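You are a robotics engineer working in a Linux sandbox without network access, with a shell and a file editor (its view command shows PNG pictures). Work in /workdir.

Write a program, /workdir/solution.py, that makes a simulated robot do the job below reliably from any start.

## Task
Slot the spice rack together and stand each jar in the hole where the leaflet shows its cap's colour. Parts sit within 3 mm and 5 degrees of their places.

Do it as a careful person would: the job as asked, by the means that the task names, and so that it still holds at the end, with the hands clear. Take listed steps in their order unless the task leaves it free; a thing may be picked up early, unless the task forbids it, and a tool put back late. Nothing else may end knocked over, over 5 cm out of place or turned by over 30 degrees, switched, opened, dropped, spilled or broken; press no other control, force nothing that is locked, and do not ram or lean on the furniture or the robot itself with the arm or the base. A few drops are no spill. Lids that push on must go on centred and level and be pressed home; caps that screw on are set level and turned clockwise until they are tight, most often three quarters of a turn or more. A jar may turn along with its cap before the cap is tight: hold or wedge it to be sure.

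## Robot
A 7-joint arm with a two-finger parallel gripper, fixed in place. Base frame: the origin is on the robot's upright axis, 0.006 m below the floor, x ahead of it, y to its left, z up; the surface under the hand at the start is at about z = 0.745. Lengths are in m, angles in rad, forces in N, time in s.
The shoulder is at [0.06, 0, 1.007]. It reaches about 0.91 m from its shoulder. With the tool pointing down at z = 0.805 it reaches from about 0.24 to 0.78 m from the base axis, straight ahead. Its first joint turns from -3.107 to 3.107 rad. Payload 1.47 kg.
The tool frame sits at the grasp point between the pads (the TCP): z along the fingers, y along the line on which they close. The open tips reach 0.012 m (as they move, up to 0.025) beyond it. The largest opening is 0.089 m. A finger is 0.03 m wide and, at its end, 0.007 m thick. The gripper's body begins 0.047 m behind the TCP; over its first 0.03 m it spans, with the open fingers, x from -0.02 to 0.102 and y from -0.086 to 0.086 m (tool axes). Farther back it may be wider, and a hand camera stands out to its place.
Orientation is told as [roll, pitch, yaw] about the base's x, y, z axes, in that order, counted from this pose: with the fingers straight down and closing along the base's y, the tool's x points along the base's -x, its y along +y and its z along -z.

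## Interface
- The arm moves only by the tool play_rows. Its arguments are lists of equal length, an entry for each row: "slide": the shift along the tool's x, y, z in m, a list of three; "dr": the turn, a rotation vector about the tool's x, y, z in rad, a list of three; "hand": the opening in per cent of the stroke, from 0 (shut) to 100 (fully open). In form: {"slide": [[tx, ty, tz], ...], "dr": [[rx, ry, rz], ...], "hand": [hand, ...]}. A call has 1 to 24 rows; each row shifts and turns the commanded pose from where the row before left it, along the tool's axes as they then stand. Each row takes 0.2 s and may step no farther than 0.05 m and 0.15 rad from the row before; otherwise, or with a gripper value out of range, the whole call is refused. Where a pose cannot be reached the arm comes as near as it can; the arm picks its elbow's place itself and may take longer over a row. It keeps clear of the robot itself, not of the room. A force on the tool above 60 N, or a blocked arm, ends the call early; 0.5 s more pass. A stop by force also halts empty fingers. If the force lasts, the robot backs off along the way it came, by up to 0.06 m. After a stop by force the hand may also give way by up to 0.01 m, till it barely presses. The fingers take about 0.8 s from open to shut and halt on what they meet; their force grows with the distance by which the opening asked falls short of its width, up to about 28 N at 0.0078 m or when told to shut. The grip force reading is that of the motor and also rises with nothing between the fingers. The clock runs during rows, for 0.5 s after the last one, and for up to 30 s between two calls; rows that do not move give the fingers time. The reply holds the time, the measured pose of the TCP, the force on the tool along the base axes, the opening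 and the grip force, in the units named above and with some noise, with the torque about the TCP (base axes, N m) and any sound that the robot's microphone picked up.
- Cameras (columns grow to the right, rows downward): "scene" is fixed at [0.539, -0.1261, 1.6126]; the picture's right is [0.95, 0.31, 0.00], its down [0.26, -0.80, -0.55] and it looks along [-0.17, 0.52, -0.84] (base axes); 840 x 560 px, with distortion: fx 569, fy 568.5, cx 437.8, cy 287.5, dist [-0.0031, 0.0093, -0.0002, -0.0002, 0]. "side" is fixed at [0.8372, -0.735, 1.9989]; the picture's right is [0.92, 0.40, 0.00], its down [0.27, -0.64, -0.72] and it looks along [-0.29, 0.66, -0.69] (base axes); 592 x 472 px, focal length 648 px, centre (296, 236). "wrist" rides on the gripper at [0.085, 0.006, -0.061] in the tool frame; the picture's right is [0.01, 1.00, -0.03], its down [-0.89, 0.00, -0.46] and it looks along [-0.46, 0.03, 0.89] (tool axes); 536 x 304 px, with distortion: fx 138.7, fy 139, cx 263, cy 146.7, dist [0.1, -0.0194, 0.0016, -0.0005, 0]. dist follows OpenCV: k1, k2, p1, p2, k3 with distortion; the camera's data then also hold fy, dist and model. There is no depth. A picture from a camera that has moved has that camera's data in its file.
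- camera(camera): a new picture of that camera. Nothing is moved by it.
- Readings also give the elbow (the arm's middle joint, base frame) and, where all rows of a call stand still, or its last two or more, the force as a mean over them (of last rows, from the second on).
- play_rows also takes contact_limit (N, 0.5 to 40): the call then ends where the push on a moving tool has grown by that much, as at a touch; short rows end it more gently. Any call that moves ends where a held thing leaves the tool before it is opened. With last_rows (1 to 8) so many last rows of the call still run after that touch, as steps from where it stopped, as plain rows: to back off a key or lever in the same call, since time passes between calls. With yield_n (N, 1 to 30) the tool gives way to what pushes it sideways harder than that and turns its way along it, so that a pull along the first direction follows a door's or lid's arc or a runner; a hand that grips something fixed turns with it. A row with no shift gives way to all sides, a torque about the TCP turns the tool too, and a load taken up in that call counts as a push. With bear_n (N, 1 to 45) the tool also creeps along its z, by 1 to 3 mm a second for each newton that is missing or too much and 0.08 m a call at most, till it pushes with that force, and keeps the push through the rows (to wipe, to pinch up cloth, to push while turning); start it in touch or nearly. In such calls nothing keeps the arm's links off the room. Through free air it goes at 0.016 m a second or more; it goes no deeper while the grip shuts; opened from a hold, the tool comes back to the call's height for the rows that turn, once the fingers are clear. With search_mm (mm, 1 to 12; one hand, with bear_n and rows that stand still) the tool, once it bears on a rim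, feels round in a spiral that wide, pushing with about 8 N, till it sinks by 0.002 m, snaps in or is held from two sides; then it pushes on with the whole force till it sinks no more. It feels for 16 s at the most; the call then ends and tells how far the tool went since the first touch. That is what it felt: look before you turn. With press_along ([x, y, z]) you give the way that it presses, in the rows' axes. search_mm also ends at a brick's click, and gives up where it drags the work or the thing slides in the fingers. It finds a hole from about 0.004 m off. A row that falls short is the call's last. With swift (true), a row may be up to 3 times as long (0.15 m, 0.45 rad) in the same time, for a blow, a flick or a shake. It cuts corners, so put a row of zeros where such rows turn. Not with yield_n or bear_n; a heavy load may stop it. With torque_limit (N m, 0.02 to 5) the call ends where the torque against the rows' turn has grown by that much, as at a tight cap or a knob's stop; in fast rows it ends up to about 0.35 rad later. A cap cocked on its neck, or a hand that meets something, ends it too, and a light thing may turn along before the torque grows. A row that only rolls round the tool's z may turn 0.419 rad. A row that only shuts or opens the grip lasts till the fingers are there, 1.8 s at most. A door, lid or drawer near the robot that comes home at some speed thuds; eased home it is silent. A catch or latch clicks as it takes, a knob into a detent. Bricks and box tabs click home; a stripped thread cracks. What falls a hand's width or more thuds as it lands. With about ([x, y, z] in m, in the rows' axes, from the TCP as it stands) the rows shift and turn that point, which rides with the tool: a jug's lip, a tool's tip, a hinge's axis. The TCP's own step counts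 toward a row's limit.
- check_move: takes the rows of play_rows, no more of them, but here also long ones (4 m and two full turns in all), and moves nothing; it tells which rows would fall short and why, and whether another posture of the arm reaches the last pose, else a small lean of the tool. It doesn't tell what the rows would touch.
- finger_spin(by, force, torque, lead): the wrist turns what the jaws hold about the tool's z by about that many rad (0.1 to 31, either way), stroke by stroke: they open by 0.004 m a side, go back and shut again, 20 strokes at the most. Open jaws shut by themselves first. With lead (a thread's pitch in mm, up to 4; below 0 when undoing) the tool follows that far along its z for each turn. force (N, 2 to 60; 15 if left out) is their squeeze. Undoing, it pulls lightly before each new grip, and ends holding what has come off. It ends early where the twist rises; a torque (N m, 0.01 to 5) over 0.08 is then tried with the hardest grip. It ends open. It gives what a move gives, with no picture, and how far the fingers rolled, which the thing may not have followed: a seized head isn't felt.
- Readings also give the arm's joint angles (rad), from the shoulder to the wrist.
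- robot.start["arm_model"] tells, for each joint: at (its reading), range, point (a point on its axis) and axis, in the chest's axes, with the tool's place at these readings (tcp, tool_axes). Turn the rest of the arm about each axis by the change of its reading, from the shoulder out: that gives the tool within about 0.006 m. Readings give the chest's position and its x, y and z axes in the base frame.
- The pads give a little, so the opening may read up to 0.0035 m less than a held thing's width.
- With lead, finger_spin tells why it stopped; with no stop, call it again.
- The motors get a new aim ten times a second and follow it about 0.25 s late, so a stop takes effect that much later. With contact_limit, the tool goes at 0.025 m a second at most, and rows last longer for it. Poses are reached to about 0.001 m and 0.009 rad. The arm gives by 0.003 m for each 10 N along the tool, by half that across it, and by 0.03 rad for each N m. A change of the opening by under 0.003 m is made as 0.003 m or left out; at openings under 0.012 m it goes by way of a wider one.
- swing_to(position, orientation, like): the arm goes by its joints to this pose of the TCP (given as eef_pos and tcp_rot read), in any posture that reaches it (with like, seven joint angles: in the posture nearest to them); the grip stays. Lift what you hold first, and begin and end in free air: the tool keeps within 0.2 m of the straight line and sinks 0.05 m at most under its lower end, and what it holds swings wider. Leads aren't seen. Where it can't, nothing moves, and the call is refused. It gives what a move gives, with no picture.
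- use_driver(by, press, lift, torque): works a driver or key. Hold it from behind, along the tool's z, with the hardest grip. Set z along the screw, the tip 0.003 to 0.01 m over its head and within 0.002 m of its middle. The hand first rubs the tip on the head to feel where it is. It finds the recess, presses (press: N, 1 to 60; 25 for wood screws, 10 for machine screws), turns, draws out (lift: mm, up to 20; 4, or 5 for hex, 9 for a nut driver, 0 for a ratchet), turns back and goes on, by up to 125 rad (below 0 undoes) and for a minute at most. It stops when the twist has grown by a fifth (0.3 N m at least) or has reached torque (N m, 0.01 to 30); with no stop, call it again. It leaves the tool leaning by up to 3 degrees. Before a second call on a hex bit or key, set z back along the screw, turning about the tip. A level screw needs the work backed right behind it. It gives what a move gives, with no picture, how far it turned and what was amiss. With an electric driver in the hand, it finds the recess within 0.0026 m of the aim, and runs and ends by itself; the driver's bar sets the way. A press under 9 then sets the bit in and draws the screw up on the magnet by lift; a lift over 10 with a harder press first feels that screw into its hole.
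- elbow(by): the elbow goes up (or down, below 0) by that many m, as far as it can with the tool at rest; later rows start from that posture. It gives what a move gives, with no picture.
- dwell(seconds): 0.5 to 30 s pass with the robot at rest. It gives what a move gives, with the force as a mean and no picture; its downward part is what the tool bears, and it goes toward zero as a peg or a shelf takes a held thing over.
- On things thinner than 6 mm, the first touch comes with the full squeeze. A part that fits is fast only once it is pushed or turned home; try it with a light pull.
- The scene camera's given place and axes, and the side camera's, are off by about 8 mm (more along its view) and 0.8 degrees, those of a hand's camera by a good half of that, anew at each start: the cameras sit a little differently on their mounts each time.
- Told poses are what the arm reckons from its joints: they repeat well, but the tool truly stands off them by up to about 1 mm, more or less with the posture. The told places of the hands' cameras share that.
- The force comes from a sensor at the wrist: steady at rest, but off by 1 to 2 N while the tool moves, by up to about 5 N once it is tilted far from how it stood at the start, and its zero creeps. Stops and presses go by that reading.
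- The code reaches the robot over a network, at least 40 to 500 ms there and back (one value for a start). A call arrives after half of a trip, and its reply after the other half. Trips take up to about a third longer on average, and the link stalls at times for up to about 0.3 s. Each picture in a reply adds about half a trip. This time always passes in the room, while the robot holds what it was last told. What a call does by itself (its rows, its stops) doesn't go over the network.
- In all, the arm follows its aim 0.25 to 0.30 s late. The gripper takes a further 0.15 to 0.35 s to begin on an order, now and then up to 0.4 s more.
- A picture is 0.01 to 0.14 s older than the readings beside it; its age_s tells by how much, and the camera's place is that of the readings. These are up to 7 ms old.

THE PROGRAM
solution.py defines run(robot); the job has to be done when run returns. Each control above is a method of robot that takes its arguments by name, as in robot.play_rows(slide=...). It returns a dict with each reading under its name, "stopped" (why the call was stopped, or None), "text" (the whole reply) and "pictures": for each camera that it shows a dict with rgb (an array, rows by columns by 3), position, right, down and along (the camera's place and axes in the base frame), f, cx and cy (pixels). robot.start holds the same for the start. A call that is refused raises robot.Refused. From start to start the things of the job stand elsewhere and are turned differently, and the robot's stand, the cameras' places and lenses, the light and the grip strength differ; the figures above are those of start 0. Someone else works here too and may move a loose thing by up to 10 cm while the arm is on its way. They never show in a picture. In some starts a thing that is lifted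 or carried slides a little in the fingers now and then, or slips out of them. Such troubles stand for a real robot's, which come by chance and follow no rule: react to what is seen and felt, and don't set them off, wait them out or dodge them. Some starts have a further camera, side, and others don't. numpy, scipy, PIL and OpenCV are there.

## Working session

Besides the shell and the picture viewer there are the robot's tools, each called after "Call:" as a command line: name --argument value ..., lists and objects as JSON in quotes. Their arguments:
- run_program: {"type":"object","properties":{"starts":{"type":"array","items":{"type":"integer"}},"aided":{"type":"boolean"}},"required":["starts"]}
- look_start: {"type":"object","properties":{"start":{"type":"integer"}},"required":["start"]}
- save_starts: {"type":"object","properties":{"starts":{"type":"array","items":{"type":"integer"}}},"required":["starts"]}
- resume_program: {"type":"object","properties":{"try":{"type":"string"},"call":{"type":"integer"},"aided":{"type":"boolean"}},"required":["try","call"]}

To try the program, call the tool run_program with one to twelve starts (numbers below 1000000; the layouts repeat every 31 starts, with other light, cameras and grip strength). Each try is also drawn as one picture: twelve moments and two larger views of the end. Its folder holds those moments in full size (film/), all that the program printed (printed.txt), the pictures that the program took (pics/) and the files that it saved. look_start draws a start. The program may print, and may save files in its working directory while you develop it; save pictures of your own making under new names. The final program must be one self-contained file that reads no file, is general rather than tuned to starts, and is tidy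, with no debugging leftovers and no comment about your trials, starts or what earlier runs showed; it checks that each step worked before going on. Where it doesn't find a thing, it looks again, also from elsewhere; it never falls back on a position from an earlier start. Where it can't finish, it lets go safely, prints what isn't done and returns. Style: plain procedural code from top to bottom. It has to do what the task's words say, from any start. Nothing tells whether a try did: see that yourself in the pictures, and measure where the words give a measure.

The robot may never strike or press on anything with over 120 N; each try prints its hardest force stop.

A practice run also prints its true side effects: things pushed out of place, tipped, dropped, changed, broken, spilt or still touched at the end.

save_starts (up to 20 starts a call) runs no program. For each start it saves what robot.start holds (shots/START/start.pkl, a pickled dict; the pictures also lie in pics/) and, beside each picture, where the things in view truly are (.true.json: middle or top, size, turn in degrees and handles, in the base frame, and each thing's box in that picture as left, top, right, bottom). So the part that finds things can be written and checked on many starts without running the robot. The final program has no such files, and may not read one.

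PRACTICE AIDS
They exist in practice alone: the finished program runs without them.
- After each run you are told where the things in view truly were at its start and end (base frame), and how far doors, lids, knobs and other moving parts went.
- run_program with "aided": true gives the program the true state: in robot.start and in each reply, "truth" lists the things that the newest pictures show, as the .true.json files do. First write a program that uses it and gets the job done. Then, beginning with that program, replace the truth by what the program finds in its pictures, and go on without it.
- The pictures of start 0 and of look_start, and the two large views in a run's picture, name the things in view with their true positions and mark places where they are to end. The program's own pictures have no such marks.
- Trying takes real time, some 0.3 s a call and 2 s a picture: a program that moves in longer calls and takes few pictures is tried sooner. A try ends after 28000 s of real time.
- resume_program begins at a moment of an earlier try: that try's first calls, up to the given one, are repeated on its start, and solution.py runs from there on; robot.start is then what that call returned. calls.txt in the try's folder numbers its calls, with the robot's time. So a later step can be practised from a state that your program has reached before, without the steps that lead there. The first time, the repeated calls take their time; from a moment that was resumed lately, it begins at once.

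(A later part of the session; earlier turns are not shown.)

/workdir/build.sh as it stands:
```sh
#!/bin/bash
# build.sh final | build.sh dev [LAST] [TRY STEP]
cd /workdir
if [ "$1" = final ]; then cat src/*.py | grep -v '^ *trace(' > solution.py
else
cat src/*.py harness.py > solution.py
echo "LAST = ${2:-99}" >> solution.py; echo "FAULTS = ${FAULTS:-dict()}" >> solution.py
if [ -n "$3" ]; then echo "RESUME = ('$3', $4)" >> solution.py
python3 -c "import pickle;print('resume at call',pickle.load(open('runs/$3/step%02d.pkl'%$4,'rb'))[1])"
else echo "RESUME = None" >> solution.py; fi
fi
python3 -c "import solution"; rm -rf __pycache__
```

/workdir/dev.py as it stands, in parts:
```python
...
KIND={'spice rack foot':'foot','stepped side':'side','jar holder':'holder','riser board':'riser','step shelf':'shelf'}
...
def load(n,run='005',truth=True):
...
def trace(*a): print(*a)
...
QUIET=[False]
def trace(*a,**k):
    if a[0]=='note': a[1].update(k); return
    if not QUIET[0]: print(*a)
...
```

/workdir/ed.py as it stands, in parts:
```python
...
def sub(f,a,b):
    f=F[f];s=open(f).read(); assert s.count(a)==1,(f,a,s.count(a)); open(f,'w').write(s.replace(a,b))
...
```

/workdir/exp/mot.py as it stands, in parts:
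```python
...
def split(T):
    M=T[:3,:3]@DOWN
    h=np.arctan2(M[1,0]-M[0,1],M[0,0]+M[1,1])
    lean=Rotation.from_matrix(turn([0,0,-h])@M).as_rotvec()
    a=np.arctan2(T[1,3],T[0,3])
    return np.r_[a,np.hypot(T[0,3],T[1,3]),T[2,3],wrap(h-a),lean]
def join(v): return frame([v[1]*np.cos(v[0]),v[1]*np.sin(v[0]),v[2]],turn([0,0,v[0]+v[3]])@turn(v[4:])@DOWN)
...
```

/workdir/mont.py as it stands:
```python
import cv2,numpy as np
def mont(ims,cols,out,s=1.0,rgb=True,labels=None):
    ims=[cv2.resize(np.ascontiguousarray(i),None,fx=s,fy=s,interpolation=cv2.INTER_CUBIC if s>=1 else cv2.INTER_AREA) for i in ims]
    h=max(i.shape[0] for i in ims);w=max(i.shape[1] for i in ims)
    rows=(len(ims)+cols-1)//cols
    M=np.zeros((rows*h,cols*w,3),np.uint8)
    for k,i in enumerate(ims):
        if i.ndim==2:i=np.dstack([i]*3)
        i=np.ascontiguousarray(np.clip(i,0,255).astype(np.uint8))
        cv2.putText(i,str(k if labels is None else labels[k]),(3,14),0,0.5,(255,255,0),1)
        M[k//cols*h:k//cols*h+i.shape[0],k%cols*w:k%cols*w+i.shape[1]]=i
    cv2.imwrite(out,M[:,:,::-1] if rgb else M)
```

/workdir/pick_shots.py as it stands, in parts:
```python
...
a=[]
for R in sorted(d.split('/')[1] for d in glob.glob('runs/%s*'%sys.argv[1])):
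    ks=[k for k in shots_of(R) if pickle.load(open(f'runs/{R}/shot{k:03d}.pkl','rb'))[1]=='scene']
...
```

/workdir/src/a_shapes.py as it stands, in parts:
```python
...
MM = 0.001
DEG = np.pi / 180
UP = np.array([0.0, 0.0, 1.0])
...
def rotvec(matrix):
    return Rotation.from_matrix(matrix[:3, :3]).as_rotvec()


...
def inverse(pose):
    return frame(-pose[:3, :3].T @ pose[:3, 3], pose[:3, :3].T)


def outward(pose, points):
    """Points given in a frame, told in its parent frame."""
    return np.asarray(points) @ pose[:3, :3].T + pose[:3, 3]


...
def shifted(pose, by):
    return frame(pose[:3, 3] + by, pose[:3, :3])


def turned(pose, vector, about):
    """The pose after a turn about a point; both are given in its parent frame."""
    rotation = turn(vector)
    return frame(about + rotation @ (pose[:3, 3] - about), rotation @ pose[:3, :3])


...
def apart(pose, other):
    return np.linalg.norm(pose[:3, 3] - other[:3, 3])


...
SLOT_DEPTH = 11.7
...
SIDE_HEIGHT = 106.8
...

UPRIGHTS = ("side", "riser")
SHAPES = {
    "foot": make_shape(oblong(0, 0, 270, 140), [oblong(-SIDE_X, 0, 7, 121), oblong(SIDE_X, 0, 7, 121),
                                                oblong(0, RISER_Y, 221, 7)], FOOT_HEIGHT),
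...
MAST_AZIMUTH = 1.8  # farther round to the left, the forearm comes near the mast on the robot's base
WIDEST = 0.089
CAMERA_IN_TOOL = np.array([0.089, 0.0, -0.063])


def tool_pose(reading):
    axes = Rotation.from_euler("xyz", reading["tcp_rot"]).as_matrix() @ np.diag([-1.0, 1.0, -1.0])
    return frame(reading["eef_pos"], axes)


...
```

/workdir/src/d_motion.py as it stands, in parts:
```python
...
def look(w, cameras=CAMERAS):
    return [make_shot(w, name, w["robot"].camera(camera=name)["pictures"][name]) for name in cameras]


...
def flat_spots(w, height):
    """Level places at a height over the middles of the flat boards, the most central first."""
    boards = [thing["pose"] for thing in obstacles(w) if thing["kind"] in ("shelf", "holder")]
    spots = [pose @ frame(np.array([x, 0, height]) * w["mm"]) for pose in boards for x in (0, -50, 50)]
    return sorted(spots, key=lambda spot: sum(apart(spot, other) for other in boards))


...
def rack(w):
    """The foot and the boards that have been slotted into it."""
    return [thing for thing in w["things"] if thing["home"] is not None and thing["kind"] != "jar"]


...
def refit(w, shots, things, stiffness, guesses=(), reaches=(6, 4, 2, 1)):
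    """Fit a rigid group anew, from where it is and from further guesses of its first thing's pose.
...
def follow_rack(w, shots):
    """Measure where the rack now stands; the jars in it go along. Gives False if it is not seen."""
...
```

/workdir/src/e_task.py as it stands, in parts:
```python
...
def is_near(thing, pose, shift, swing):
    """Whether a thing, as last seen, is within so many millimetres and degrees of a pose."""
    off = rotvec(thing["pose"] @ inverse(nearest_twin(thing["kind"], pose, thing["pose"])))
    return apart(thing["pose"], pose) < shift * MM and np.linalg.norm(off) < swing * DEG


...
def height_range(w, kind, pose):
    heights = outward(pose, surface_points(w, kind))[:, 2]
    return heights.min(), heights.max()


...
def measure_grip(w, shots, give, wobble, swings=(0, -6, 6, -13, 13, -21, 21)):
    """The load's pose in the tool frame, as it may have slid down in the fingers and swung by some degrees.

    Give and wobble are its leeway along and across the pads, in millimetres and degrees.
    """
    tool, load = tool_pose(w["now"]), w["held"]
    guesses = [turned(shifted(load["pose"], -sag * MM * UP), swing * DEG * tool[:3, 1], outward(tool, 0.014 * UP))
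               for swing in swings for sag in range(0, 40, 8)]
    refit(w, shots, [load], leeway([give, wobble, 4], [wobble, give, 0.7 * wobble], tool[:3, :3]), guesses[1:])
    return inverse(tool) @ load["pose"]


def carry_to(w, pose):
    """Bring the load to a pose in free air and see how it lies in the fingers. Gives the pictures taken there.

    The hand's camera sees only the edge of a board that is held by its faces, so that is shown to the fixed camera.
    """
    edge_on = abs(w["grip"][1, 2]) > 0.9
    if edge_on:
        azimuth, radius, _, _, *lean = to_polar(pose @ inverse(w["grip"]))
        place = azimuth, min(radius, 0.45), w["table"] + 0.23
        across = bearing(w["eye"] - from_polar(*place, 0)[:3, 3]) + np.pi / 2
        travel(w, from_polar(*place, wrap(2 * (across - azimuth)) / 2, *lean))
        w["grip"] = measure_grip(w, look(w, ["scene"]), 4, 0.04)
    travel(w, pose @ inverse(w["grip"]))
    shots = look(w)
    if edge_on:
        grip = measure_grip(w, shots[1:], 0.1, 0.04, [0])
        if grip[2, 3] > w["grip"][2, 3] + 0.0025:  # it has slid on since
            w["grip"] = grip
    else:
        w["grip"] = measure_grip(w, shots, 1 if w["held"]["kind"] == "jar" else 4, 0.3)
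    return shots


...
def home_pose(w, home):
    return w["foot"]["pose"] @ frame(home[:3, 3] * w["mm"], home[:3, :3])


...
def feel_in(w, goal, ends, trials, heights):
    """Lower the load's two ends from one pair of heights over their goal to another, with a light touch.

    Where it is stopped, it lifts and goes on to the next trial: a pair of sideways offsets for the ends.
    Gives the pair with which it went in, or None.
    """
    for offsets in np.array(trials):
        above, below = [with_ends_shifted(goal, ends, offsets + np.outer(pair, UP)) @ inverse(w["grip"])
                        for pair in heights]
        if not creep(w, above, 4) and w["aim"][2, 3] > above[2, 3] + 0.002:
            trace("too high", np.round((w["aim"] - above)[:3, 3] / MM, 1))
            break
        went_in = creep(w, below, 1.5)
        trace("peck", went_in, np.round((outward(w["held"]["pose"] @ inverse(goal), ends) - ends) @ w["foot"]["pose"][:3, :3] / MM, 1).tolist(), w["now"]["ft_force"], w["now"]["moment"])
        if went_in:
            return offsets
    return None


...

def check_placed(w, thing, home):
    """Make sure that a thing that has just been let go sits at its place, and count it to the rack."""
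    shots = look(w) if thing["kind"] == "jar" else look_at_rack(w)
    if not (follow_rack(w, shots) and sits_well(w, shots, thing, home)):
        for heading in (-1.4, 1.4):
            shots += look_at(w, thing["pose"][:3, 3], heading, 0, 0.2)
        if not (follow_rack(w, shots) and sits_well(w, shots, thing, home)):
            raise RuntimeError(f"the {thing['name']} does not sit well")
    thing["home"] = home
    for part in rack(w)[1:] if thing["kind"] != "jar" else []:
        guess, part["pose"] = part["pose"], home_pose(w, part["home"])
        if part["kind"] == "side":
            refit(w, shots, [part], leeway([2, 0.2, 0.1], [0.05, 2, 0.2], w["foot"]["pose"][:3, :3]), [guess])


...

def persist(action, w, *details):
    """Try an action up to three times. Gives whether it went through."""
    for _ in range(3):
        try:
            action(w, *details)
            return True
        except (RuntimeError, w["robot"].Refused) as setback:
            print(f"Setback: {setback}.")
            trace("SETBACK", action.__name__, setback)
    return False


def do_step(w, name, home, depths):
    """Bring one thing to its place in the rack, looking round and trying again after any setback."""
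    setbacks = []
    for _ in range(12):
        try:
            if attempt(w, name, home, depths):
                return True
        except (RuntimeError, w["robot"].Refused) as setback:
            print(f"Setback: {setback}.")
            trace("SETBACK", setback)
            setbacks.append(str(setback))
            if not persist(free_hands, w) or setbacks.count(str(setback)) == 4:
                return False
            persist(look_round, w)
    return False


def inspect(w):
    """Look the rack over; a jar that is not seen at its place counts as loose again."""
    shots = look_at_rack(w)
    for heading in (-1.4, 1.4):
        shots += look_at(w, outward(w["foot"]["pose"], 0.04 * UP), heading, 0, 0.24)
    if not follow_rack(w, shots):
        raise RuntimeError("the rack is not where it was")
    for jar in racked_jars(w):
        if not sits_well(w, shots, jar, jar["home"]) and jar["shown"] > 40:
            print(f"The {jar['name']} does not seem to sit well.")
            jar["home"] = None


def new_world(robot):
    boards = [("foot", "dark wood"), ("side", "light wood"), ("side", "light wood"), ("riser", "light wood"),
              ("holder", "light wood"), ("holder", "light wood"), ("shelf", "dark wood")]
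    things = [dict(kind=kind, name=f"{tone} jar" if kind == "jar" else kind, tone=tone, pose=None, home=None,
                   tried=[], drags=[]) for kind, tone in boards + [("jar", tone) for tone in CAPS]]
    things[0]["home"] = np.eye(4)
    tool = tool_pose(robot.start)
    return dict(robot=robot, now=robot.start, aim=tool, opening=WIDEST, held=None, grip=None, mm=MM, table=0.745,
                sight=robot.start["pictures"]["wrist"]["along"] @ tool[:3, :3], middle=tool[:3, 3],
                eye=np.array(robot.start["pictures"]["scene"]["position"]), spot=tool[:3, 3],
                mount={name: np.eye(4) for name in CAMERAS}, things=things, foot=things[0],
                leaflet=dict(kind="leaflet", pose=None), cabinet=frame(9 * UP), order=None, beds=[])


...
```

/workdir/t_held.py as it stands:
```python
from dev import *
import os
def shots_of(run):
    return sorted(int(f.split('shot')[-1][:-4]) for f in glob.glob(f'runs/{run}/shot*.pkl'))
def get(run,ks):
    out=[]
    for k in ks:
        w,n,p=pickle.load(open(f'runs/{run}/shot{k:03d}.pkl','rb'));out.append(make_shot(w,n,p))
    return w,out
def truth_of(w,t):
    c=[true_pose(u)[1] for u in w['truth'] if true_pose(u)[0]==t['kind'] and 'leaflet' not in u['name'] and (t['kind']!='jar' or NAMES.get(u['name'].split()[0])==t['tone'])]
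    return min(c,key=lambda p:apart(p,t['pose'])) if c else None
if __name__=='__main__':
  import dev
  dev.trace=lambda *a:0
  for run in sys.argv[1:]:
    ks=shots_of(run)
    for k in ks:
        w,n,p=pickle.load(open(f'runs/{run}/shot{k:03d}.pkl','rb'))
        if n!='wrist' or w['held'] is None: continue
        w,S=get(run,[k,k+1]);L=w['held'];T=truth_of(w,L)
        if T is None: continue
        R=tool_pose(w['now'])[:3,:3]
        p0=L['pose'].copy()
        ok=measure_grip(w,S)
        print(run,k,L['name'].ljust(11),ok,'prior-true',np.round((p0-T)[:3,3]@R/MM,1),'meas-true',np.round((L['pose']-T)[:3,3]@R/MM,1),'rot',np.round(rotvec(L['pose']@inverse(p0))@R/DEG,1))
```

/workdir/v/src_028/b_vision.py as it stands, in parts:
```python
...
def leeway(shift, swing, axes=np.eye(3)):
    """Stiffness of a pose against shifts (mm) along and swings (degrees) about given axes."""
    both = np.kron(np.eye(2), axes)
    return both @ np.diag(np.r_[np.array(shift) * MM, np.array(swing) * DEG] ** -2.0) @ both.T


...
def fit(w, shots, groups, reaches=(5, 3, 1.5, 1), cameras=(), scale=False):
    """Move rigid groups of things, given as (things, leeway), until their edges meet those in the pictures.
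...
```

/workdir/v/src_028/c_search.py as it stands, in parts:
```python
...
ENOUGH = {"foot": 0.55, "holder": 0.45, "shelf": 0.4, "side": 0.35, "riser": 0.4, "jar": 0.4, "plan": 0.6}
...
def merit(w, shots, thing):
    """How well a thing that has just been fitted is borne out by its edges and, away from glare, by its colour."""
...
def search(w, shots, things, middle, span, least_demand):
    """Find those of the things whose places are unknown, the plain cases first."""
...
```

View /workdir/v/a.png

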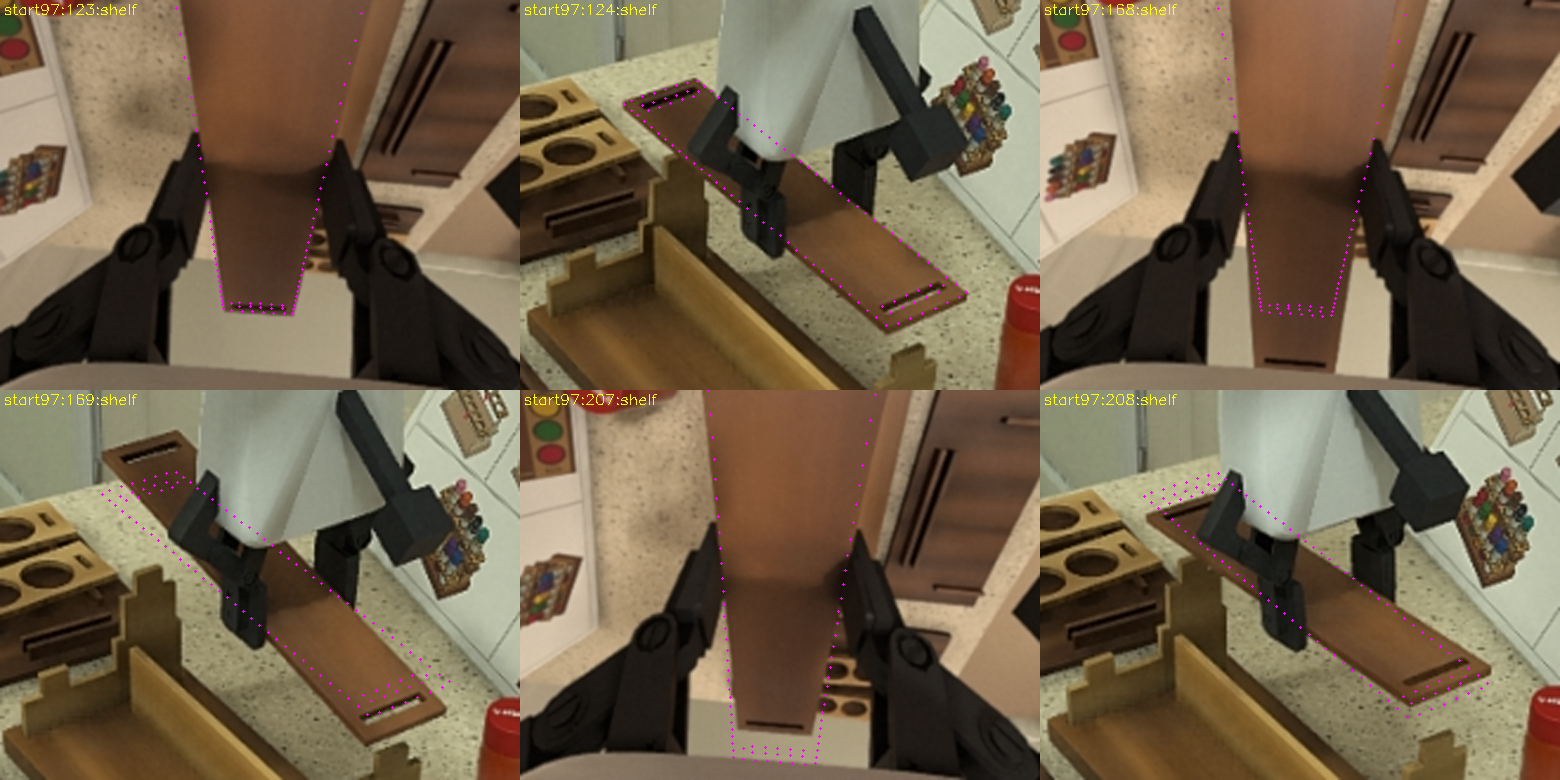

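```bash
cd /workdir && cat dev.py | head -60; cat > t_lean.py <<'E'
from t_held import *
n=0;tot=0
for d in sorted(glob.glob('runs/0*')):
    run=d[5:]
    if not os.path.exists(d+'/trace.txt'): continue
    txt=open(d+'/trace.txt').read().split('STEP')
    for st in (4,5,6):
        f=d+'/step%02d.pkl'%st
        if not os.path.exists(f): continue
        w,k=pickle.load(open(f,'rb'))
        if not os.path.exists(d+'/shot%03d.pkl'%k): continue
        T=pickle.load(open(d+'/shot%03d.pkl'%k,'rb'))[0].get('truth')
        if not T: continue
        tot+=st==4
        for t in w['things']:
            if t['kind']=='side' and t['home'] is not None:
                u=min([u for u in T if KIND.get(u['name'])=='side'],key=lambda u:np.linalg.norm(u['centre']-t['pose'][:3,3]))
                b=np.degrees(np.arcsin(abs(t['pose'][2,2])))
                if u['tilt']>0 or b>0.8: print(run,st,k,'true',u['tilt'],'believed %.1f'%b,'pecks',[s.count('peck False') for s in txt if s.startswith(' %d '%st)])
print(tot)
E
python3 t_lean.py
```

```text
import pickle,json,glob,time,sys
for f in sorted(glob.glob('/workdir/src/*.py')): exec(compile(open(f).read(),f,'exec'))
from mont import mont
np.set_printoptions(suppress=True,linewidth=170,precision=3)
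KIND={'spice rack foot':'foot','stepped side':'side','jar holder':'holder','riser board':'riser','step shelf':'shelf'}
class Rb: pass
def true_pose(t):
    k=KIND.get(t['name'],'jar');Z=turn([0,0,t['yaw']*DEG])
    R=Z
    if k=='side':R=Z@turn([0,0,np.pi/2])@ON_EDGE
    if k=='riser' or (k=='jar' and t['tilt']>45):R=Z@ON_EDGE
    return k,frame(t['centre'],R)
def world(st):
    rb=Rb();rb.start=st
    return dict(robot=rb,now=st,held=None,mm=MM,things=[],mount=dict(scene=np.eye(4),wrist=np.eye(4)),middle=np.array([0.4,0.38,0.74]),table=0.74,leaflet=None)
def load(n,run='005',truth=True):
    st,L=pickle.load(open(f'/workdir/runs/{run}_start{n}/log.pkl','rb'))
    w=world(st)
    T=list(st['truth'])
    for l in L:
        for t in l['truth'] or []:
            if 'jar' in t['name'] and t['name'] not in [u['name'] for u in T]: T.append(t)
    w['middle']=np.array(T[0]['centre'])
    w['table']=T[0]['foot_top_z'][0]
    if truth:
        w['things']=[dict(zip(('kind','pose'),true_pose(t)),name=t['name']) for t in T]
        w['mm']=T[0]['size'][0]/270
    shots=[]
    for l in L:
        w['now']=l['now'];shots.append(make_shot(w,l['name'],l['pic']))
    return w,shots,T
def draw(w,shot,things=None,s=2,box=None):
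    im=np.clip(shot['image']*170,0,255).astype(np.uint8)
    im=cv2.resize(im,None,fx=s,fy=s,interpolation=cv2.INTER_CUBIC)
    for t in things or w['things']:
        if t['pose'] is None: continue
        e=visible_edges(w,shot,t)
        if len(e[0])<3:continue
        P,r,m,q=measure_edges(w,shot,t,e,0.001)
        for uv,mi,qi in zip(project(w,shot,P),m,q):
            cv2.circle(im,tuple(np.round((uv+0.5)*s-0.5).astype(int)),1,(0,255,0) if abs(mi)<1 and qi>0.3 else (255,0,0),-1)
    if box: im=im[int(box[1]*s):int(box[3]*s),int(box[0]*s):int(box[2]*s)]
    return im

def trace(*a): print(*a)
NAMES=dict(paprika='red',chilli='orange',turmeric='yellow',basil='green',ginger='teal',salt='blue',sumac='purple',garlic='pink',cumin='brown',pepper='black')
def kit():
    return [dict(kind=k,tone=t,name=k,pose=None) for k,t in [('foot','dark wood'),('holder','light wood'),('holder','light wood'),('riser','light wood'),('side','light wood'),('side','light wood'),('shelf','dark wood')]]+[dict(kind='jar',tone=c,name=c,pose=None) for c in CAPS]
def compare(w,T):
    s=''
    for t in w['things']:
        if t['pose'] is None: s+=' %s:NONE'%t['name'];continue
        c=[true_pose(u)[1] for u in T if true_pose(u)[0]==t['kind'] and (t['kind']!='jar' or NAMES[u['name'].split()[0]]==t['tone'])]
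        if not c: s+=' %s:?'%t['name'];continue
        p=min(c,key=lambda p:apart(p,t['pose']));ax=2 if t['kind']=='jar' else 0
        d=p[:3,ax]@t['pose'][:3,ax]
        if t['kind'] in('holder','shelf','riser'):d=abs(d)
        s+=' %s:%.1f/%.0f'%(t['name'][:3],apart(p,t['pose'])*1000,np.arccos(np.clip(d,-1,1))/DEG)
    return s
def plan_text(p):Traceback (most recent call last):
  File "/workdir/t_lean.py", line 10, in <module>
    w,k=pickle.load(open(f,'rb'))
    ^^^
ValueError: too many values to unpack (expected 2)
```

```bash
cd /workdir && sed -i "s/w,k=pickle.load(open(f,'rb'))/x=pickle.load(open(f,'rb'))\n        if len(x)!=2: continue\n        w,k=x/" t_lean.py && python3 t_lean.py | tail -50
```

```text
013_start15 4 111 true 4 believed 3.9 pecks [0]
023_start64 6 189 true 0 believed 0.8 pecks [1]
031_start39 4 157 true 4 believed 0.1 pecks []
036_start100 4 109 true 0 believed 1.2 pecks [3]
036_start97 4 112 true 4 believed 2.3 pecks [140]
036_start97 5 690 true 7 believed 2.3 pecks [82]
036_start97 5 690 true 52 believed 0.3 pecks [82]
68
```

```bash
cd /workdir && cat > t_lean2.py <<'E'
from t_held import *
from multiprocessing import Pool
QUIET[0]=True
def one(a):
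    d,st=a;run=d[5:];f=d+'/step%02d.pkl'%st;out=[]
    if not os.path.exists(f): return out
    x=pickle.load(open(f,'rb'))
    if len(x)!=2: return out
    w,k=x
    if not os.path.exists(d+'/shot%03d.pkl'%k): return out
    ks=[j for j in shots_of(run) if j<=k][-3:]
    w1,S=get(run,ks);T=w1.get('truth')
    if not T or [s['name'] for s in S]!=['wrist','wrist','scene']: return out
    for t in w['things']:
        if t['kind']=='side' and t['home'] is not None:
            u=min([u for u in T if KIND.get(u['name'])=='side'],key=lambda u:np.linalg.norm(u['centre']-t['pose'][:3,3]))
            keep=t['pose'];H=home_pose(w,t['home']);F=w['foot']['pose'];r=[]
            piv=outward(H,[0,(SLOT_DEPTH-SIDE_HEIGHT)/2*w['mm'],0])
            for lean in (0,-4,4):
                t['pose']=turned(H,lean*DEG*F[:3,1],piv)
                fit(w,S,[([t],leeway([1,0.2,0.1],[0.05,1,0.2],F[:3,:3]))],(3,2,1.5,1))
                r+=[merit(w,S,t)/ENOUGH['side'],rotvec(t['pose']@inverse(H))@F[:3,1]/DEG]
            t['pose']=keep
            out.append((run,st,u['tilt'],np.round(r,2)))
    return out
if __name__=='__main__':
    R=sum(Pool(2).map(one,[(d,st) for d in sorted(glob.glob('runs/0*')) if d[5:8]>='013' for st in (4,5,6)]),[])
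    pickle.dump(R,open('/tmp/lean.pkl','wb'))
    print(len(R))
    R.sort(key=lambda r:r[3][0]-max(r[3][2]*(abs(r[3][3])>1.5),r[3][4]*(abs(r[3][5])>1.5)))
    for r in R[:16]: print(*r)
    print('upright lean abs', np.percentile([abs(r[3][1]) for r in R if r[2]==0],[50,90,99,100]))
E
timeout 550 python3 t_lean2.py
```

```text
252
013_start15 4 4 [ 1.6   0.36  2.34 -3.93  0.79  4.75]
036_start97 4 4 [ 1.52 -2.03  1.07 -4.02  2.07  4.54]
023_start69 6 0 [ 1.76  0.08  1.3  -3.78  1.72  5.08]
023_start44 4 0 [ 2.31  0.16  1.78 -4.26  2.24  1.59]
036_start103 4 0 [ 1.97  0.3   1.87 -4.6   1.4   5.21]
023_start31 4 0 [ 2.13  0.26  2.02 -4.15  1.81  1.59]
036_start99 4 0 [ 2.23  0.37  2.12 -4.26  1.61  4.89]
023_start69 5 0 [ 2.1   0.35  1.61 -4.03  1.99  5.07]
013_start5 5 0 [ 1.88  0.46  1.47 -4.32  1.76  3.65]
036_start103 5 0 [ 1.93  0.41  1.8  -2.73  1.45  5.18]
023_start44 4 0 [ 2.06  0.35  1.89 -4.5   1.7   5.17]
013_start14 4 0 [ 2.16  0.46  1.98 -3.81  1.91  1.75]
014_start7 4 0 [ 1.88  0.24  1.69 -5.51  1.55  1.97]
029_start35 4 0 [ 2.    0.46  1.57 -4.37  1.8   5.79]
018_start34 5 0 [ 2.2   0.25  1.92 -4.39  2.    3.16]
023_start31 5 0 [ 2.14  0.24  1.94 -3.63  1.68  3.89]
upright lean abs [0.285 0.48  0.67  0.77 ]
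```

```bash
cd /workdir && cat > t_pk2.py <<'E'
import glob,re,numpy as np
for d in sorted(glob.glob('runs/0*')):
    if d[5:8] not in ('022','023','024','036'): continue
    try: txt=open(d+'/trace.txt').read().split('STEP')
    except: continue
    for s in txt[1:]:
        h=s.split()
        if h[1] in('shelf','holder') and 2<s.count('peck False')<60:
            o=[]
            for l in s.split('\n'):
                m=re.search(r'peck (\w+) (\[\[.*\]\])',l)
                if m: a=eval(m[2]);o.append('%s%.0f/%.0f'%(m[1][0] if m[1]=='True' else '',a[0][2],a[1][2]))
                m=re.search(r'down \[(.*?)\]',l)
                if m: o.append('D'+m[1].split()[2])
            print(d[5:8],d.split('start')[1],h[0],' '.join(o))
E
python3 t_pk2.py | cut -c1-200
```

```text
022 16 4 T38/48 T35/39 28/37 28/36 27/35 T25/33 T21/24 D0.6
022 17 5 16/26 14/24 13/24 13/23 12/22 12/22 12/22 12/22 12/22 T12/21 T8/11 D0.7
023 19 4 48/57 47/56 47/56 T42/51 43/48 43/48 40/47 T42/44 T26/36 T25/26 D1.
023 19 5 16/24 15/25 15/24 16/24 T11/20 10/17 10/16 T10/13 D0.8
023 20 6 13/21 T11/19 14/17 10/19 11/17 11/17 11/16 T10/12 D6. D-1.6
023 21 5 14/23 14/24 T9/19 8/14 8/14 8/13 8/14 T8/10 D0.8
023 42 5 T11/19 10/15 10/15 10/15 10/15 10/14 9/14 9/14 9/13 8/14 T9/12 D2.8
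023 68 5 14/23 14/23 13/23 13/22 12/22 12/22 12/22 12/21 11/21 11/20 10/20 10/20 T9/19 T8/11 D0.6
036 100 4 43/51 43/50 T39/47 39/44 T37/40 T25/34 T23/25 D1.
036 102 5 T10/19 10/16 9/15 9/16 8/15 9/15 8/15 10/14 9/15 8/15 T9/11 D3.5
036 94 5 14/23 13/21 12/21 12/21 T10/19 T9/9 D1.
036 99 4 T37/47 36/42 37/42 35/42 36/42 T37/39 28/38 T24/33 21/26 T22/24 D0.2
```

```bash
cd /workdir && cat > t_lean3.py <<'E'
from t_held import *
from multiprocessing import Pool
QUIET[0]=True
def one(d):
    run=d[5:];out=[];sw=[];ks=shots_of(run)
    for k in ks:
        if not 100<k<230 or k+1 not in ks: continue
        w,n,p=pickle.load(open(f'{d}/shot{k:03d}.pkl','rb'))
        if n!='wrist' or w['held'] is None or w['held']['kind'] not in('shelf','holder') or not w.get('truth'): continue
        w,S=get(run,[k,k+1]);T=w['truth']
        if apart(w['held']['pose'],w['foot']['pose'])>0.2: continue
        w['grip']=measure_grip(w,S,4,0.3);follow_rack(w,S)
        B=w['held'];b=B['pose'];tool=tool_pose(w['now']);r=[]
        for e in (0,-1,1,-3,3):
            B['pose']=turned(b,e*DEG*tool[:3,1],outward(tool,0.014*UP))
            refit(w,S[:1],[B],leeway([0.01,0.01,1],[0.01,3,0.01],tool[:3,:3]))
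            r.append(rotvec(B['pose']@inverse(b))@tool[:3,1]/DEG)
        r.append((B['pose']-b)[2,3]/MM)
        B['pose']=b;sw.append((run,k,np.round(r,2)))
        for t in w['things']:
            if t['kind']=='side' and t['home'] is not None:
                c=[u for u in T if KIND.get(u['name'])=='side' and np.linalg.norm(u['centre']-t['pose'][:3,3])<0.01]
                if not c: continue
                keep=t['pose'];H=home_pose(w,t['home']);F=w['foot']['pose'];r=[]
                piv=outward(H,[0,(SLOT_DEPTH-SIDE_HEIGHT)/2*w['mm'],0])
                for lean in (0,-4,4):
                    t['pose']=turned(H,lean*DEG*F[:3,1],piv)
                    fit(w,S,[([t],leeway([1,0.2,0.1],[0.05,1,0.2],F[:3,:3]))],(3,2,1.5,1))
                    r+=[merit(w,S,t)/ENOUGH['side'],rotvec(t['pose']@inverse(H))@F[:3,1]/DEG]
                t['pose']=keep
                out.append((run,k,c[0]['tilt'],np.round(r,2),t['shown']))
    return out,sw
if __name__=='__main__':
    A=Pool(2).map(one,[d for d in sorted(glob.glob('runs/0*')) if d[5:8]>='013'],1)
    R=sum([a[0] for a in A],[]);W=sum([a[1] for a in A],[])
    print(len(R))
    R.sort(key=lambda r:r[3][0]-max(r[3][2]*(abs(r[3][3])>1.5),r[3][4]*(abs(r[3][5])>1.5)))
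    for r in R[:10]+[r for r in R[10:] if r[2]]: print(*r)
    print('upright lean abs', np.percentile([abs(r[3][1]) for r in R if r[2]==0],[50,90,99,100]))
    print('swing',len(W),np.percentile(np.abs([s[2] for s in W]),[50,90,99,100],axis=0))
E
timeout 570 python3 t_lean3.py
```

```text
234
023_start69 172 0 [ 1.52 -0.12  0.98 -3.99  1.98  3.41] 46
013_start15 121 4 [ 1.71  0.15  2.06 -4.61  0.84  4.79] 130
036_start97 123 4 [ 1.95  0.83  1.19 -3.95  2.28  4.43] 108
036_start102 189 0 [ 1.74  0.59  1.4  -4.14  1.98  3.89] 49
036_start99 127 0 [ 1.86 -1.54  1.72 -6.37  2.09  3.74] 66
013_start14 115 0 [ 2.08 -0.5   1.58 -5.27  2.29  2.59] 105
023_start19 169 0 [ 1.69  0.05  1.85 -4.19  1.85  4.06] 31
023_start46 140 0 [ 2.01  0.33  2.15 -2.6   2.08  5.06] 116
023_start21 185 0 [ 1.38 -0.28  1.5  -3.44  1.44  4.05] 44
013_start9 115 0 [ 1.82  0.12  1.87 -3.59  1.94  4.42] 63
upright lean abs [0.2   0.519 1.007 2.14 ]
swing 118 [[0.03  0.03  0.03  0.03  0.03  0.095]
 [0.09  0.096 0.143 0.123 0.186 0.296]
 [0.296 0.951 0.922 0.82  2.825 1.95 ]
 [1.42  1.42  1.97  3.    3.    2.15 ]]
```

```bash
cd /workdir && cat > t_swing.py <<'E'
from t_held import *
from multiprocessing import Pool
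QUIET[0]=True
def one(d):
    run=d[5:];sw=[];ks=shots_of(run)
    for k in ks:
        if not 100<k<230 or k+1 not in ks: continue
        w,n,p=pickle.load(open(f'{d}/shot{k:03d}.pkl','rb'))
        if n!='wrist' or w['held'] is None or w['held']['kind'] not in('shelf','holder') or not w.get('truth'): continue
        w,S=get(run,[k,k+1]);T=w['truth']
        if apart(w['held']['pose'],w['foot']['pose'])>0.2: continue
        w['grip']=measure_grip(w,S,4,0.3)
        B=w['held'];b=B['pose'];tool=tool_pose(w['now']);r=[]
        for SS in (S[:1],S):
          for e in (0,-1,1,-3,3):
            B['pose']=turned(b,e*DEG*tool[:3,1],outward(tool,0.014*UP))
            fit(w,SS,[([B],leeway([0.01,0.01,1],[0.01,3,0.01],tool[:3,:3]))],(8,5,3,1.5))
            r.append(rotvec(B['pose']@inverse(b))@tool[:3,1]/DEG)
        B['pose']=b;sw.append((run,k,B['kind'],np.round(r,2),round(B['support'],2)))
    return sw
if __name__=='__main__':
    W=sum(Pool(2).map(one,[d for d in sorted(glob.glob('runs/0*')) if d[5:8]>='013'],1),[])
    print('swing',len(W),np.percentile(np.abs([s[3] for s in W]),[50,90,99,100],axis=0))
    for s in W:
        if np.abs(s[3]).max()>0.3: print(*s)
E
timeout 570 python3 t_swing.py
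```

```text
swing 118 [[0.03  0.03  0.04  0.035 0.04  0.01  0.01  0.01  0.01  0.01 ]
 [0.1   0.1   0.116 0.126 0.166 0.03  0.03  0.04  0.04  0.05 ]
 [1.226 1.228 1.226 1.329 1.847 0.929 0.927 0.914 1.37  1.86 ]
 [1.38  1.38  1.38  2.05  2.05  1.4   1.4   2.04  2.04  2.27 ]]
013_start0 201 shelf [1.34 1.34 1.34 2.05 2.05 1.4  1.4  2.04 2.04 2.05] 0.6
014_start0 113 shelf [ 0.02  0.02 -0.53 -0.56 -0.52 -0.   -0.   -0.38 -0.45  0.  ] 0.72
017_start32 119 shelf [-0.04 -0.04  0.52 -0.05  0.52 -0.01 -0.01  0.32 -0.01  0.34] 0.76
018_start35 146 shelf [ 0.02  0.02  0.02  1.08  1.49 -0.01 -0.01 -0.    1.54  2.27] 0.52
023_start46 140 shelf [-0.   -0.   -0.   -0.01  0.5   0.    0.    0.   -0.    0.27] 0.72
036_start100 119 shelf [ 1.38  1.38  1.38  1.38  1.92  1.    1.    0.98 -0.05  0.93] 0.72
036_start94 143 shelf [-0.01 -0.02 -0.01 -0.02  0.48 -0.   -0.    0.   -0.    0.  ] 0.78
036_start94 156 shelf [-0.03 -0.03  0.45 -0.04  0.5   0.    0.    0.01 -0.    0.01] 0.77
036_start97 207 shelf [-0.67 -0.68 -0.67 -0.7  -0.04  0.    0.   -0.01 -0.   -0.01] 0.78
036_start99 127 shelf [0.28 0.26 0.3  0.2  0.36 0.58 0.57 0.59 0.54 0.64] 0.8
```

```bash
cd /workdir && python3 - <<'E'
s=open('t_swing.py').read()
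s=s.replace("for e in (0,-1,1,-3,3):","for e in (0,-0.8,0.8,-1.8,1.8):")
s=s.replace("fit(w,SS,[([B],leeway([0.01,0.01,1],[0.01,3,0.01],tool[:3,:3]))],(8,5,3,1.5))","refit(w,SS,[B],leeway([0.01,0.01,0.5],[0.01,2,0.01],tool[:3,:3]),[turned(B['pose'],g*DEG*tool[:3,1],tool[:3,3]+0.014*tool[:3,2]) for g in (-1.5,1.5)],(3,2,1))")
s=s.replace("round(B['support'],2))","round(B['support'],2),np.round(np.ptp(height_range(w,B['kind'],b))/MM,1),[round(np.ptp(u['foot_top_z'])/MM) for u in T if np.linalg.norm(u['centre']-b[:3,3])<0.012])")
open('t_swing.py','w').write(s)
E
timeout 570 python3 t_swing.py
```

```text
swing 118 [[0.03  0.03  0.03  0.04  0.03  0.    0.    0.    0.01  0.01 ]
 [0.08  0.09  0.12  0.103 0.188 0.01  0.02  0.02  0.04  0.053]
 [0.165 0.671 0.538 0.728 0.623 0.038 0.302 0.251 0.085 0.897]
 [0.17  0.8   0.8   1.8   1.8   0.04  0.8   0.8   1.8   1.8  ]]
013_start0 150 shelf [ 0.02  0.01  0.03  0.01  0.48  0.01  0.01  0.02 -0.01  0.47] 0.44 6.6 [6]
013_start0 201 shelf [-0.  -0.8  0.8 -1.8  1.8 -0.  -0.8  0.8 -1.8  1.8] 0.57 6.3 [16]
014_start0 113 shelf [ 0.02 -0.53  0.02  0.02  0.64  0.   -0.35 -0.    0.    0.59] 0.72 6.1 [7]
014_start7 113 shelf [-0.04 -0.05  0.26 -0.07  0.31  0.   -0.01  0.21 -0.02  0.26] 0.77 7.8 [8]
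017_start32 119 shelf [-0.04 -0.04  0.52 -0.67  0.54 -0.   -0.    0.18 -0.02  0.34] 0.77 7.1 [7]
023_start31 120 shelf [-0.05 -0.03 -0.05 -0.72 -0.04 -0.   -0.01 -0.   -0.05  0.  ] 0.65 5.9 [6]
023_start44 129 shelf [ 0.   -0.    0.01 -0.01  0.46 -0.   -0.    0.   -0.   -0.  ] 0.73 7.6 [7]
023_start45 119 shelf [ 0.02  0.02  0.02  0.03  0.03 -0.02 -0.02 -0.   -0.01  0.48] 0.63 7.4 [7]
036_start100 119 shelf [-0.05 -0.05  0.45 -0.05  0.46  0.01  0.01  0.26  0.01  0.34] 0.68 6.4 [6]
036_start94 143 shelf [-0.01 -0.02  0.54 -0.02  0.54 -0.   -0.    0.03 -0.   -0.  ] 0.74 6.5 [6]
036_start94 156 shelf [-0.04 -0.04  0.53 -0.04  0.54 -0.   -0.    0.   -0.    0.23] 0.75 7.1 [7]
036_start97 207 shelf [-0.06 -0.7  -0.07 -0.73  0.5   0.    0.    0.    0.    0.01] 0.69 30.6 [31]
036_start99 127 shelf [-0.02 -0.04  0.01 -0.07 -0.01  0.01 -0.01  0.02 -0.03  0.96] 0.77 7.0 [7]
```

```bash
cd /workdir && cp -r src v/src_036 && cat > /tmp/e.py <<'E'
import sys; sys.path.insert(0,'/workdir')
from ed import *
sub('e','''def carry_to(w, pose):''','''def has_swung(w):
    """Whether a touch has swung a flat board in the fingers; if so, its new grip is noted."""
    tool, load, before = tool_pose(w["now"]), w["held"], w["held"]["pose"]
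    if load["kind"] in FLAT_BOARDS:
        guesses = [turned(before, swing * DEG * tool[:3, 1], outward(tool, PAD_DEPTH * UP)) for swing in (-1.5, 1.5)]
        refit(w, look(w), [load], leeway([0.01, 0.01, 0.5], [0.01, 2, 0.01], tool[:3, :3]), guesses, (3, 2, 1))
    if is_near(load, before, 2, 0.5):
        return False
    w["grip"] = inverse(tool) @ load["pose"]
    return True


def carry_to(w, pose):''')
sub('e','''    guesses = [turned(shifted(load["pose"], -sag * MM * UP), swing * DEG * tool[:3, 1], outward(tool, 0.014 * UP))''','''    guesses = [turned(shifted(load["pose"], -sag * MM * UP), swing * DEG * tool[:3, 1], outward(tool, PAD_DEPTH * UP))''')
sub('a','''WIDEST = 0.089
''','''WIDEST = 0.089
PAD_DEPTH = 0.014
''')
sub('a','''UPRIGHTS = ("side", "riser")
''','''UPRIGHTS = ("side", "riser")
FLAT_BOARDS = ("shelf", "holder")
''')
sub('d','''in ("shelf", "holder")]''','''in FLAT_BOARDS]''')
sub('e','''        if went_in:
            return offsets''','''        if not has_swung(w) and went_in:
            return offsets''')
sub('e','''    Where it is stopped, it lifts and goes on to the next trial: a pair of sideways offsets for the ends.''','''    Where it is stopped or swung, it lifts and goes on to the next trial: a pair of sideways offsets for the ends.''')
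sub('e','''def check_placed(w, thing, home):''','''def measure_leans(w, shots):
    """Set the rack's boards at their places; a side may stand upright there or lean on either wall of its slot."""
    axes = w["foot"]["pose"][:3, :3]
    for part in rack(w)[1:]:
        part["pose"] = home_pose(w, part["home"])
        if part["kind"] == "side":
            pivot = outward(part["pose"], [0, (SLOT_DEPTH - SIDE_HEIGHT) / 2 * w["mm"], 0])
            guesses = [turned(part["pose"], lean * DEG * axes[:, 1], pivot) for lean in (-4, 4)]
            refit(w, shots, [part], leeway([1, 0.2, 0.1], [0.05, 1, 0.2], axes), guesses, (3, 2, 1.5, 1))


def check_placed(w, thing, home):''')
sub('e','''    for part in rack(w)[1:] if thing["kind"] != "jar" else []:
        guess, part["pose"] = part["pose"], home_pose(w, part["home"])
        if part["kind"] == "side":
            refit(w, shots, [part], leeway([2, 0.2, 0.1], [0.05, 2, 0.2], w["foot"]["pose"][:3, :3]), [guess])
''','''    if thing["kind"] != "jar":
        measure_leans(w, shots)
''')
sub('e','''        raise RuntimeError("the rack is not where it was")
''','''        raise RuntimeError("the rack is not where it was")
    measure_leans(w, shots)
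''')
sub('e','''            persist(look_round, w)
''','''            persist(look_round, w)
            if name in FLAT_BOARDS:
                persist(inspect, w)
''')
E
python3 /tmp/e.py && python3 - <<'E'
import re
s=open('/workdir/src/e_task.py').read()
a=s.index('def inspect(w):');b=s.index('def new_world(')
blk=s[a:b];s=s[:a]+s[b:]
s=s.replace('def persist(action',blk+'def persist(action')
open('/workdir/src/e_task.py','w').write(s)
E
./build.sh dev 6 036_start97 4
```

```text
resume at call 112
```

Call:
resume_program --try "036_start97" --call 112 --aided true

```text
start 97: the program ran to its end; ended at 1237 s after 850 calls; force stops 0; side effects: none; picture: runs/037_start97/film.png
truly, at the start (base frame, m): spice rack foot middle [0.51, 0.034, 0.742], turned -81.0 degrees; stepped side middle [0.359, 0.236, 0.793], turned 94.0 degrees; jar holder middle [0.423, 0.377, 0.752], turned -175.0 degrees; stepped side middle [0.504, 0.245, 0.793], turned 94.0 degrees; jar holder middle [0.428, 0.299, 0.752], turned -169.0 degrees; riser board middle [0.414, 0.049, 0.771], turned 98.0 degrees; step shelf middle [0.334, 0.044, 0.752], turned -88.0 degrees; garlic jar middle [0.344, -0.167, 0.782], turned -74.0 degrees; chilli jar middle [0.323, -0.278, 0.774], turned -141.0 degrees; cumin jar middle [0.447, -0.291, 0.774], turned 6.0 degrees; pepper jar middle [0.624, -0.29, 0.774], turned 119.0 degrees; ginger jar middle [0.444, -0.154, 0.782], turned -85.0 degrees; paprika jar middle [0.678, -0.03, 0.774], turned 144.0 degrees; basil jar middle [0.569, -0.171, 0.782], turned -45.0 degrees; turmeric jar middle [0.589, -0.216, 0.782], turned -108.0 degrees; sumac jar middle [0.481, -0.225, 0.782], turned -21.0 degrees
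truly, at the end (base frame, m): spice rack foot middle [0.511, 0.036, 0.742], turned -81.0 degrees; stepped side middle [0.493, 0.153, 0.791], turned -81.0 degrees; jar holder middle [0.477, 0.031, 0.781], turned -81.0 degrees; stepped side middle [0.529, -0.08, 0.791], turned -81.0 degrees; jar holder middle [0.428, 0.299, 0.752], turned -169.0 degrees; riser board middle [0.527, 0.038, 0.769], turned -81.0 degrees; step shelf middle [0.546, 0.041, 0.802], turned 99.0 degrees; garlic jar middle [0.344, -0.167, 0.782], turned -74.0 degrees; chilli jar middle [0.323, -0.278, 0.774], turned -141.0 degrees; cumin jar middle [0.447, -0.291, 0.774], turned 6.0 degrees; pepper jar middle [0.624, -0.29, 0.774], turned 119.0 degrees; ginger jar middle [0.444, -0.154, 0.782], turned -85.0 degrees; paprika jar middle [0.678, -0.03, 0.774], turned 144.0 degrees; basil jar middle [0.569, -0.171, 0.782], turned -45.0 degrees; turmeric jar middle [0.589, -0.216, 0.782], turned -108.0 degrees; sumac jar middle [0.481, -0.225, 0.782], turned -21.0 degrees
Setback: the shelf does not sit well.
Setback: the shelf does not sit well.
Setback: the shelf does not sit well.
Setback: the shelf does not sit well.
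Setback: the shelf does not sit well.
CRASH SystemError('last step')
```

```bash
cd /workdir; cat > pk.py <<'E'
"""pk.py RUNPREFIX : peck sequences and events of flat boards"""
import glob,re,sys
for d in sorted(glob.glob('runs/%s*'%sys.argv[1])):
    txt=open(d+'/trace.txt').read().split('STEP')
    for s in txt[1:]:
        h=s.split()
        if h[1] in('shelf','holder'):
            o=[]
            for l in s.split('\n'):
                m=re.search(r'peck (\w+) (\[\[.*\]\])',l)
                if m: a=eval(m[2]);o.append('%s%.0f/%.0f'%(m[1][0] if m[1]=='True' else '',a[0][2],a[1][2]))
                m=re.search(r'down \[(.*?)\]',l)
                if m: o.append('D'+m[1].split()[2])
                if 'sits' in l or 'SETBACK' in l: o.append('\n    '+re.sub(' +',' ',l))
            print(d[5:8],d.split('start')[1],h[0],' '.join(o))
E
python3 pk.py 037 | cut -c1-260; grep -n "refit" runs/037_start97/trace.txt | sed 's/  */ /g' | awk -F'[][]' '$2<260' | cut -c1-110 | head -60
```

```text
037 97 4 T38/46 38/43 38/43 38/42 38/43 38/42 38/43 38/42 38/43 39/43 38/43 38/42 38/42 38/43 38/42 38/41 38/43 38/42 38/43 43/53 T39/49 39/44 38/42 37/43 38/42 39/43 37/43 38/42 39/43 38/42 38/43 38/43 39/42 38/43 37/42 39/42 37/41 39/43 38/43 T39/48 39/43 T3
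    [314] sits shelf [ 0.4 1.2 -0.8] [4.6 0.3 0.3] 
    [319] sits shelf [ 0.5 1. -0.9] [5.1 0.2 0.3] 
    [319] SETBACK the shelf does not sit well 
    [340] sits shelf [-0.1 1.4 -1.9] [5.1 0.2 0.2] 43/52 43/52 42/51 43/52 42/51 42/49 42/49 42/50 42/50 41/49 42/52 43/52 42/51 41/50 43/52 41/50 42/51 42/50 44/51 44/52 43/52 44/52 43/52 43/52 T38/48 38/43 T38/40 T24/34 T24/24 D0.8 
    [479] sits shelf [ 0.4 1.5 -0.5] [4.6 0.3 0.2] 
    [484] sits shelf [ 0.5 1.5 -0.5] [5.1 0.2 0.1] 
    [484] SETBACK the shelf does not sit well 
    [505] sits shelf [-0.2 1.5 -2. ] [5.1 0.2 0. ] T39/47 T38/39 T24/33 T23/25 D1.3 
    [541] sits shelf [ 0.2 1.4 -0.6] [4.5 0.4 0.2] 
    [546] sits shelf [ 0.3 1.4 -0.6] [5. 0.2 0.1] 
    [546] SETBACK the shelf does not sit well 
    [569] sits shelf [-0.1 1.5 -1.7] [5. 0.2 0.1] 42/52 42/51 42/52 43/52 42/51 42/50 42/51 42/51 42/51 42/51 43/53 T38/49 38/42 T37/40 32/41 31/41 29/40 31/42 31/41 32/42 32/41 33/42 32/41 T25/34 31/40 32/40 T24/34 32/40 T24/34 32/40 31/40 28/36 T39/49 T38/39
    [736] sits shelf [ 0.5 0.5 -0.5] [4.5 0.2 0.1] 
    [741] sits shelf [ 0.7 0.4 -0.7] [ 5. 0.1 -0. ] 
    [741] SETBACK the shelf does not sit well
037 97 5 
    [752] sits shelf [ 0.6 0.6 -0.6] [ 5. 0.1 -0. ] T39/48 T38/39 T24/33 T23/24 D1.2 
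    [788] sits shelf [ 0.4 1.4 -0.4] [4.7 0.2 0.1] 
    [793] sits shelf [ 0.6 1.4 -0.5] [5.1 0.2 0.1] 
    [793] SETBACK the shelf does not sit well 
    [814] sits shelf [ 0.2 1.4 -1.8] [5.1 0.2 0.1] 42/51 43/51 42/51 42/51 42/50 42/50 41/51 42/50 42/49 41/49 42/49 42/49 42/49 41/48 41/48 42/50 42/49 42/49 T39/48 T38/39 29/38 T25/34 T23/24 D3.2 
    [929] sits shelf [0.6 1.1 0.5] [ 0.1 -0. 0. ]
037 97 6 13/22 T11/18 T9/11 D0.8 
    [962] sits holder [-0.7 -0.9 0.7] [ 0.1 0.1 -0.1]
3:[115] refit shelf 2.17 [442] [-0.2 -0.4 0. ] [-0. 0. 0.]
5:[124] refit shelf 1.84 [424] [-0.3 -0.3 0.9] [-0. 0.2 -0.1]
6:[124] refit foot 1.87 [292, 109, 166, 131] [-0.9 0.1 -0. ] [ 0. -0. -0.1]
8:[128] refit shelf 1.76 [395] [-0. -0. 0.] [-0. 0. -0.]
10:[132] refit shelf 1.75 [395] [-0. -0. 0.4] [-0. 0.6 -0. ]
12:[136] refit shelf 1.78 [395] [-0. -0. 0.2] [-0. 0.5 0. ]
14:[140] refit shelf 1.73 [383] [-0. -0. 0.1] [-0. 0.7 0. ]
16:[144] refit shelf 1.73 [391] [-0. -0. 0.2] [-0. 0.3 -0. ]
18:[148] refit shelf 1.73 [378] [-0. -0. 0.4] [-0. 0.8 0. ]
20:[152] refit shelf 1.79 [383] [-0. -0. 0.2] [-0. 0.4 -0. ]
22:[156] refit shelf 1.84 [391] [-0. -0. 0.4] [-0. 0.5 0. ]
24:[160] refit shelf 1.77 [391] [-0. -0. 0.4] [-0. 0.7 0. ]
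26:[164] refit shelf 1.83 [391] [ 0. -0. -0.] [-0. 0.2 -0. ]
28:[168] refit shelf 1.76 [392] [-0. -0. 0.2] [-0. 0.4 0. ]
30:[172] refit shelf 1.77 [382] [-0. -0. 0.4] [-0. 0.5 0. ]
32:[176] refit shelf 1.78 [388] [-0. -0. 0.4] [-0. 0.7 0. ]
34:[180] refit shelf 1.75 [388] [-0. -0. 0.4] [-0. 0.4 0. ]
36:[184] refit shelf 1.79 [386] [-0. -0. 0.5] [-0. 0.7 0. ]
38:[188] refit shelf 1.79 [388] [-0. -0. 0.3] [-0. 0.9 0. ]
40:[192] refit shelf 1.79 [380] [-0. -0. 0.1] [-0. 0.3 0. ]
42:[196] refit shelf 1.76 [396] [-0. -0. 0.4] [-0. 0.7 0. ]
44:[200] refit shelf 1.75 [394] [-0. -0. 0.1] [-0. 0.2 0. ]
45:[203] refit shelf 1.92 [423] [ 0.5 -0.3 0.4] [-0.1 0.3 0.1]
46:[203] refit foot 1.86 [300, 124, 145, 131] [ 0.4 0.1 -0. ] [ 0. -0. -0.]
48:[207] refit shelf 1.77 [403] [-0. -0. 0.1] [ 0. -0.1 -0. ]
50:[211] refit shelf 1.77 [409] [-0. 0. 0.] [ 0. -0.1 -0. ]
52:[215] refit shelf 1.77 [385] [-0. -0. 0.1] [-0. 0.4 -0. ]
54:[219] refit shelf 1.74 [384] [-0. -0. 0.3] [-0. 0.6 0. ]
56:[223] refit shelf 1.76 [377] [-0. -0. 0.3] [-0. 0.3 0. ]
58:[227] refit shelf 1.75 [372] [-0. -0. 0.3] [-0. 0.5 0. ]
60:[231] refit shelf 1.71 [367] [-0. -0. 0.3] [-0. 0.8 0. ]
62:[235] refit shelf 1.75 [342] [-0. -0. 0.3] [-0. 0.4 0. ]
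64:[239] refit shelf 1.73 [345] [-0.1 -0. 0.4] [-0. 0.7 0. ]
66:[243] refit shelf 1.79 [344] [-0. -0. 0.1] [-0. 0.3 0. ]
68:[247] refit shelf 1.74 [338] [-0.1 -0. 0.4] [-0. 0.6 0. ]
70:[251] refit shelf 1.77 [338] [-0.1 -0. 0.3] [-0. 0.3 0. ]
72:[255] refit shelf 1.76 [333] [-0. -0. 0.2] [-0. 0.3 0. ]
74:[259] refit shelf 1.7 [345] [-0. -0. 0.2] [-0. 0.7 0. ]
```

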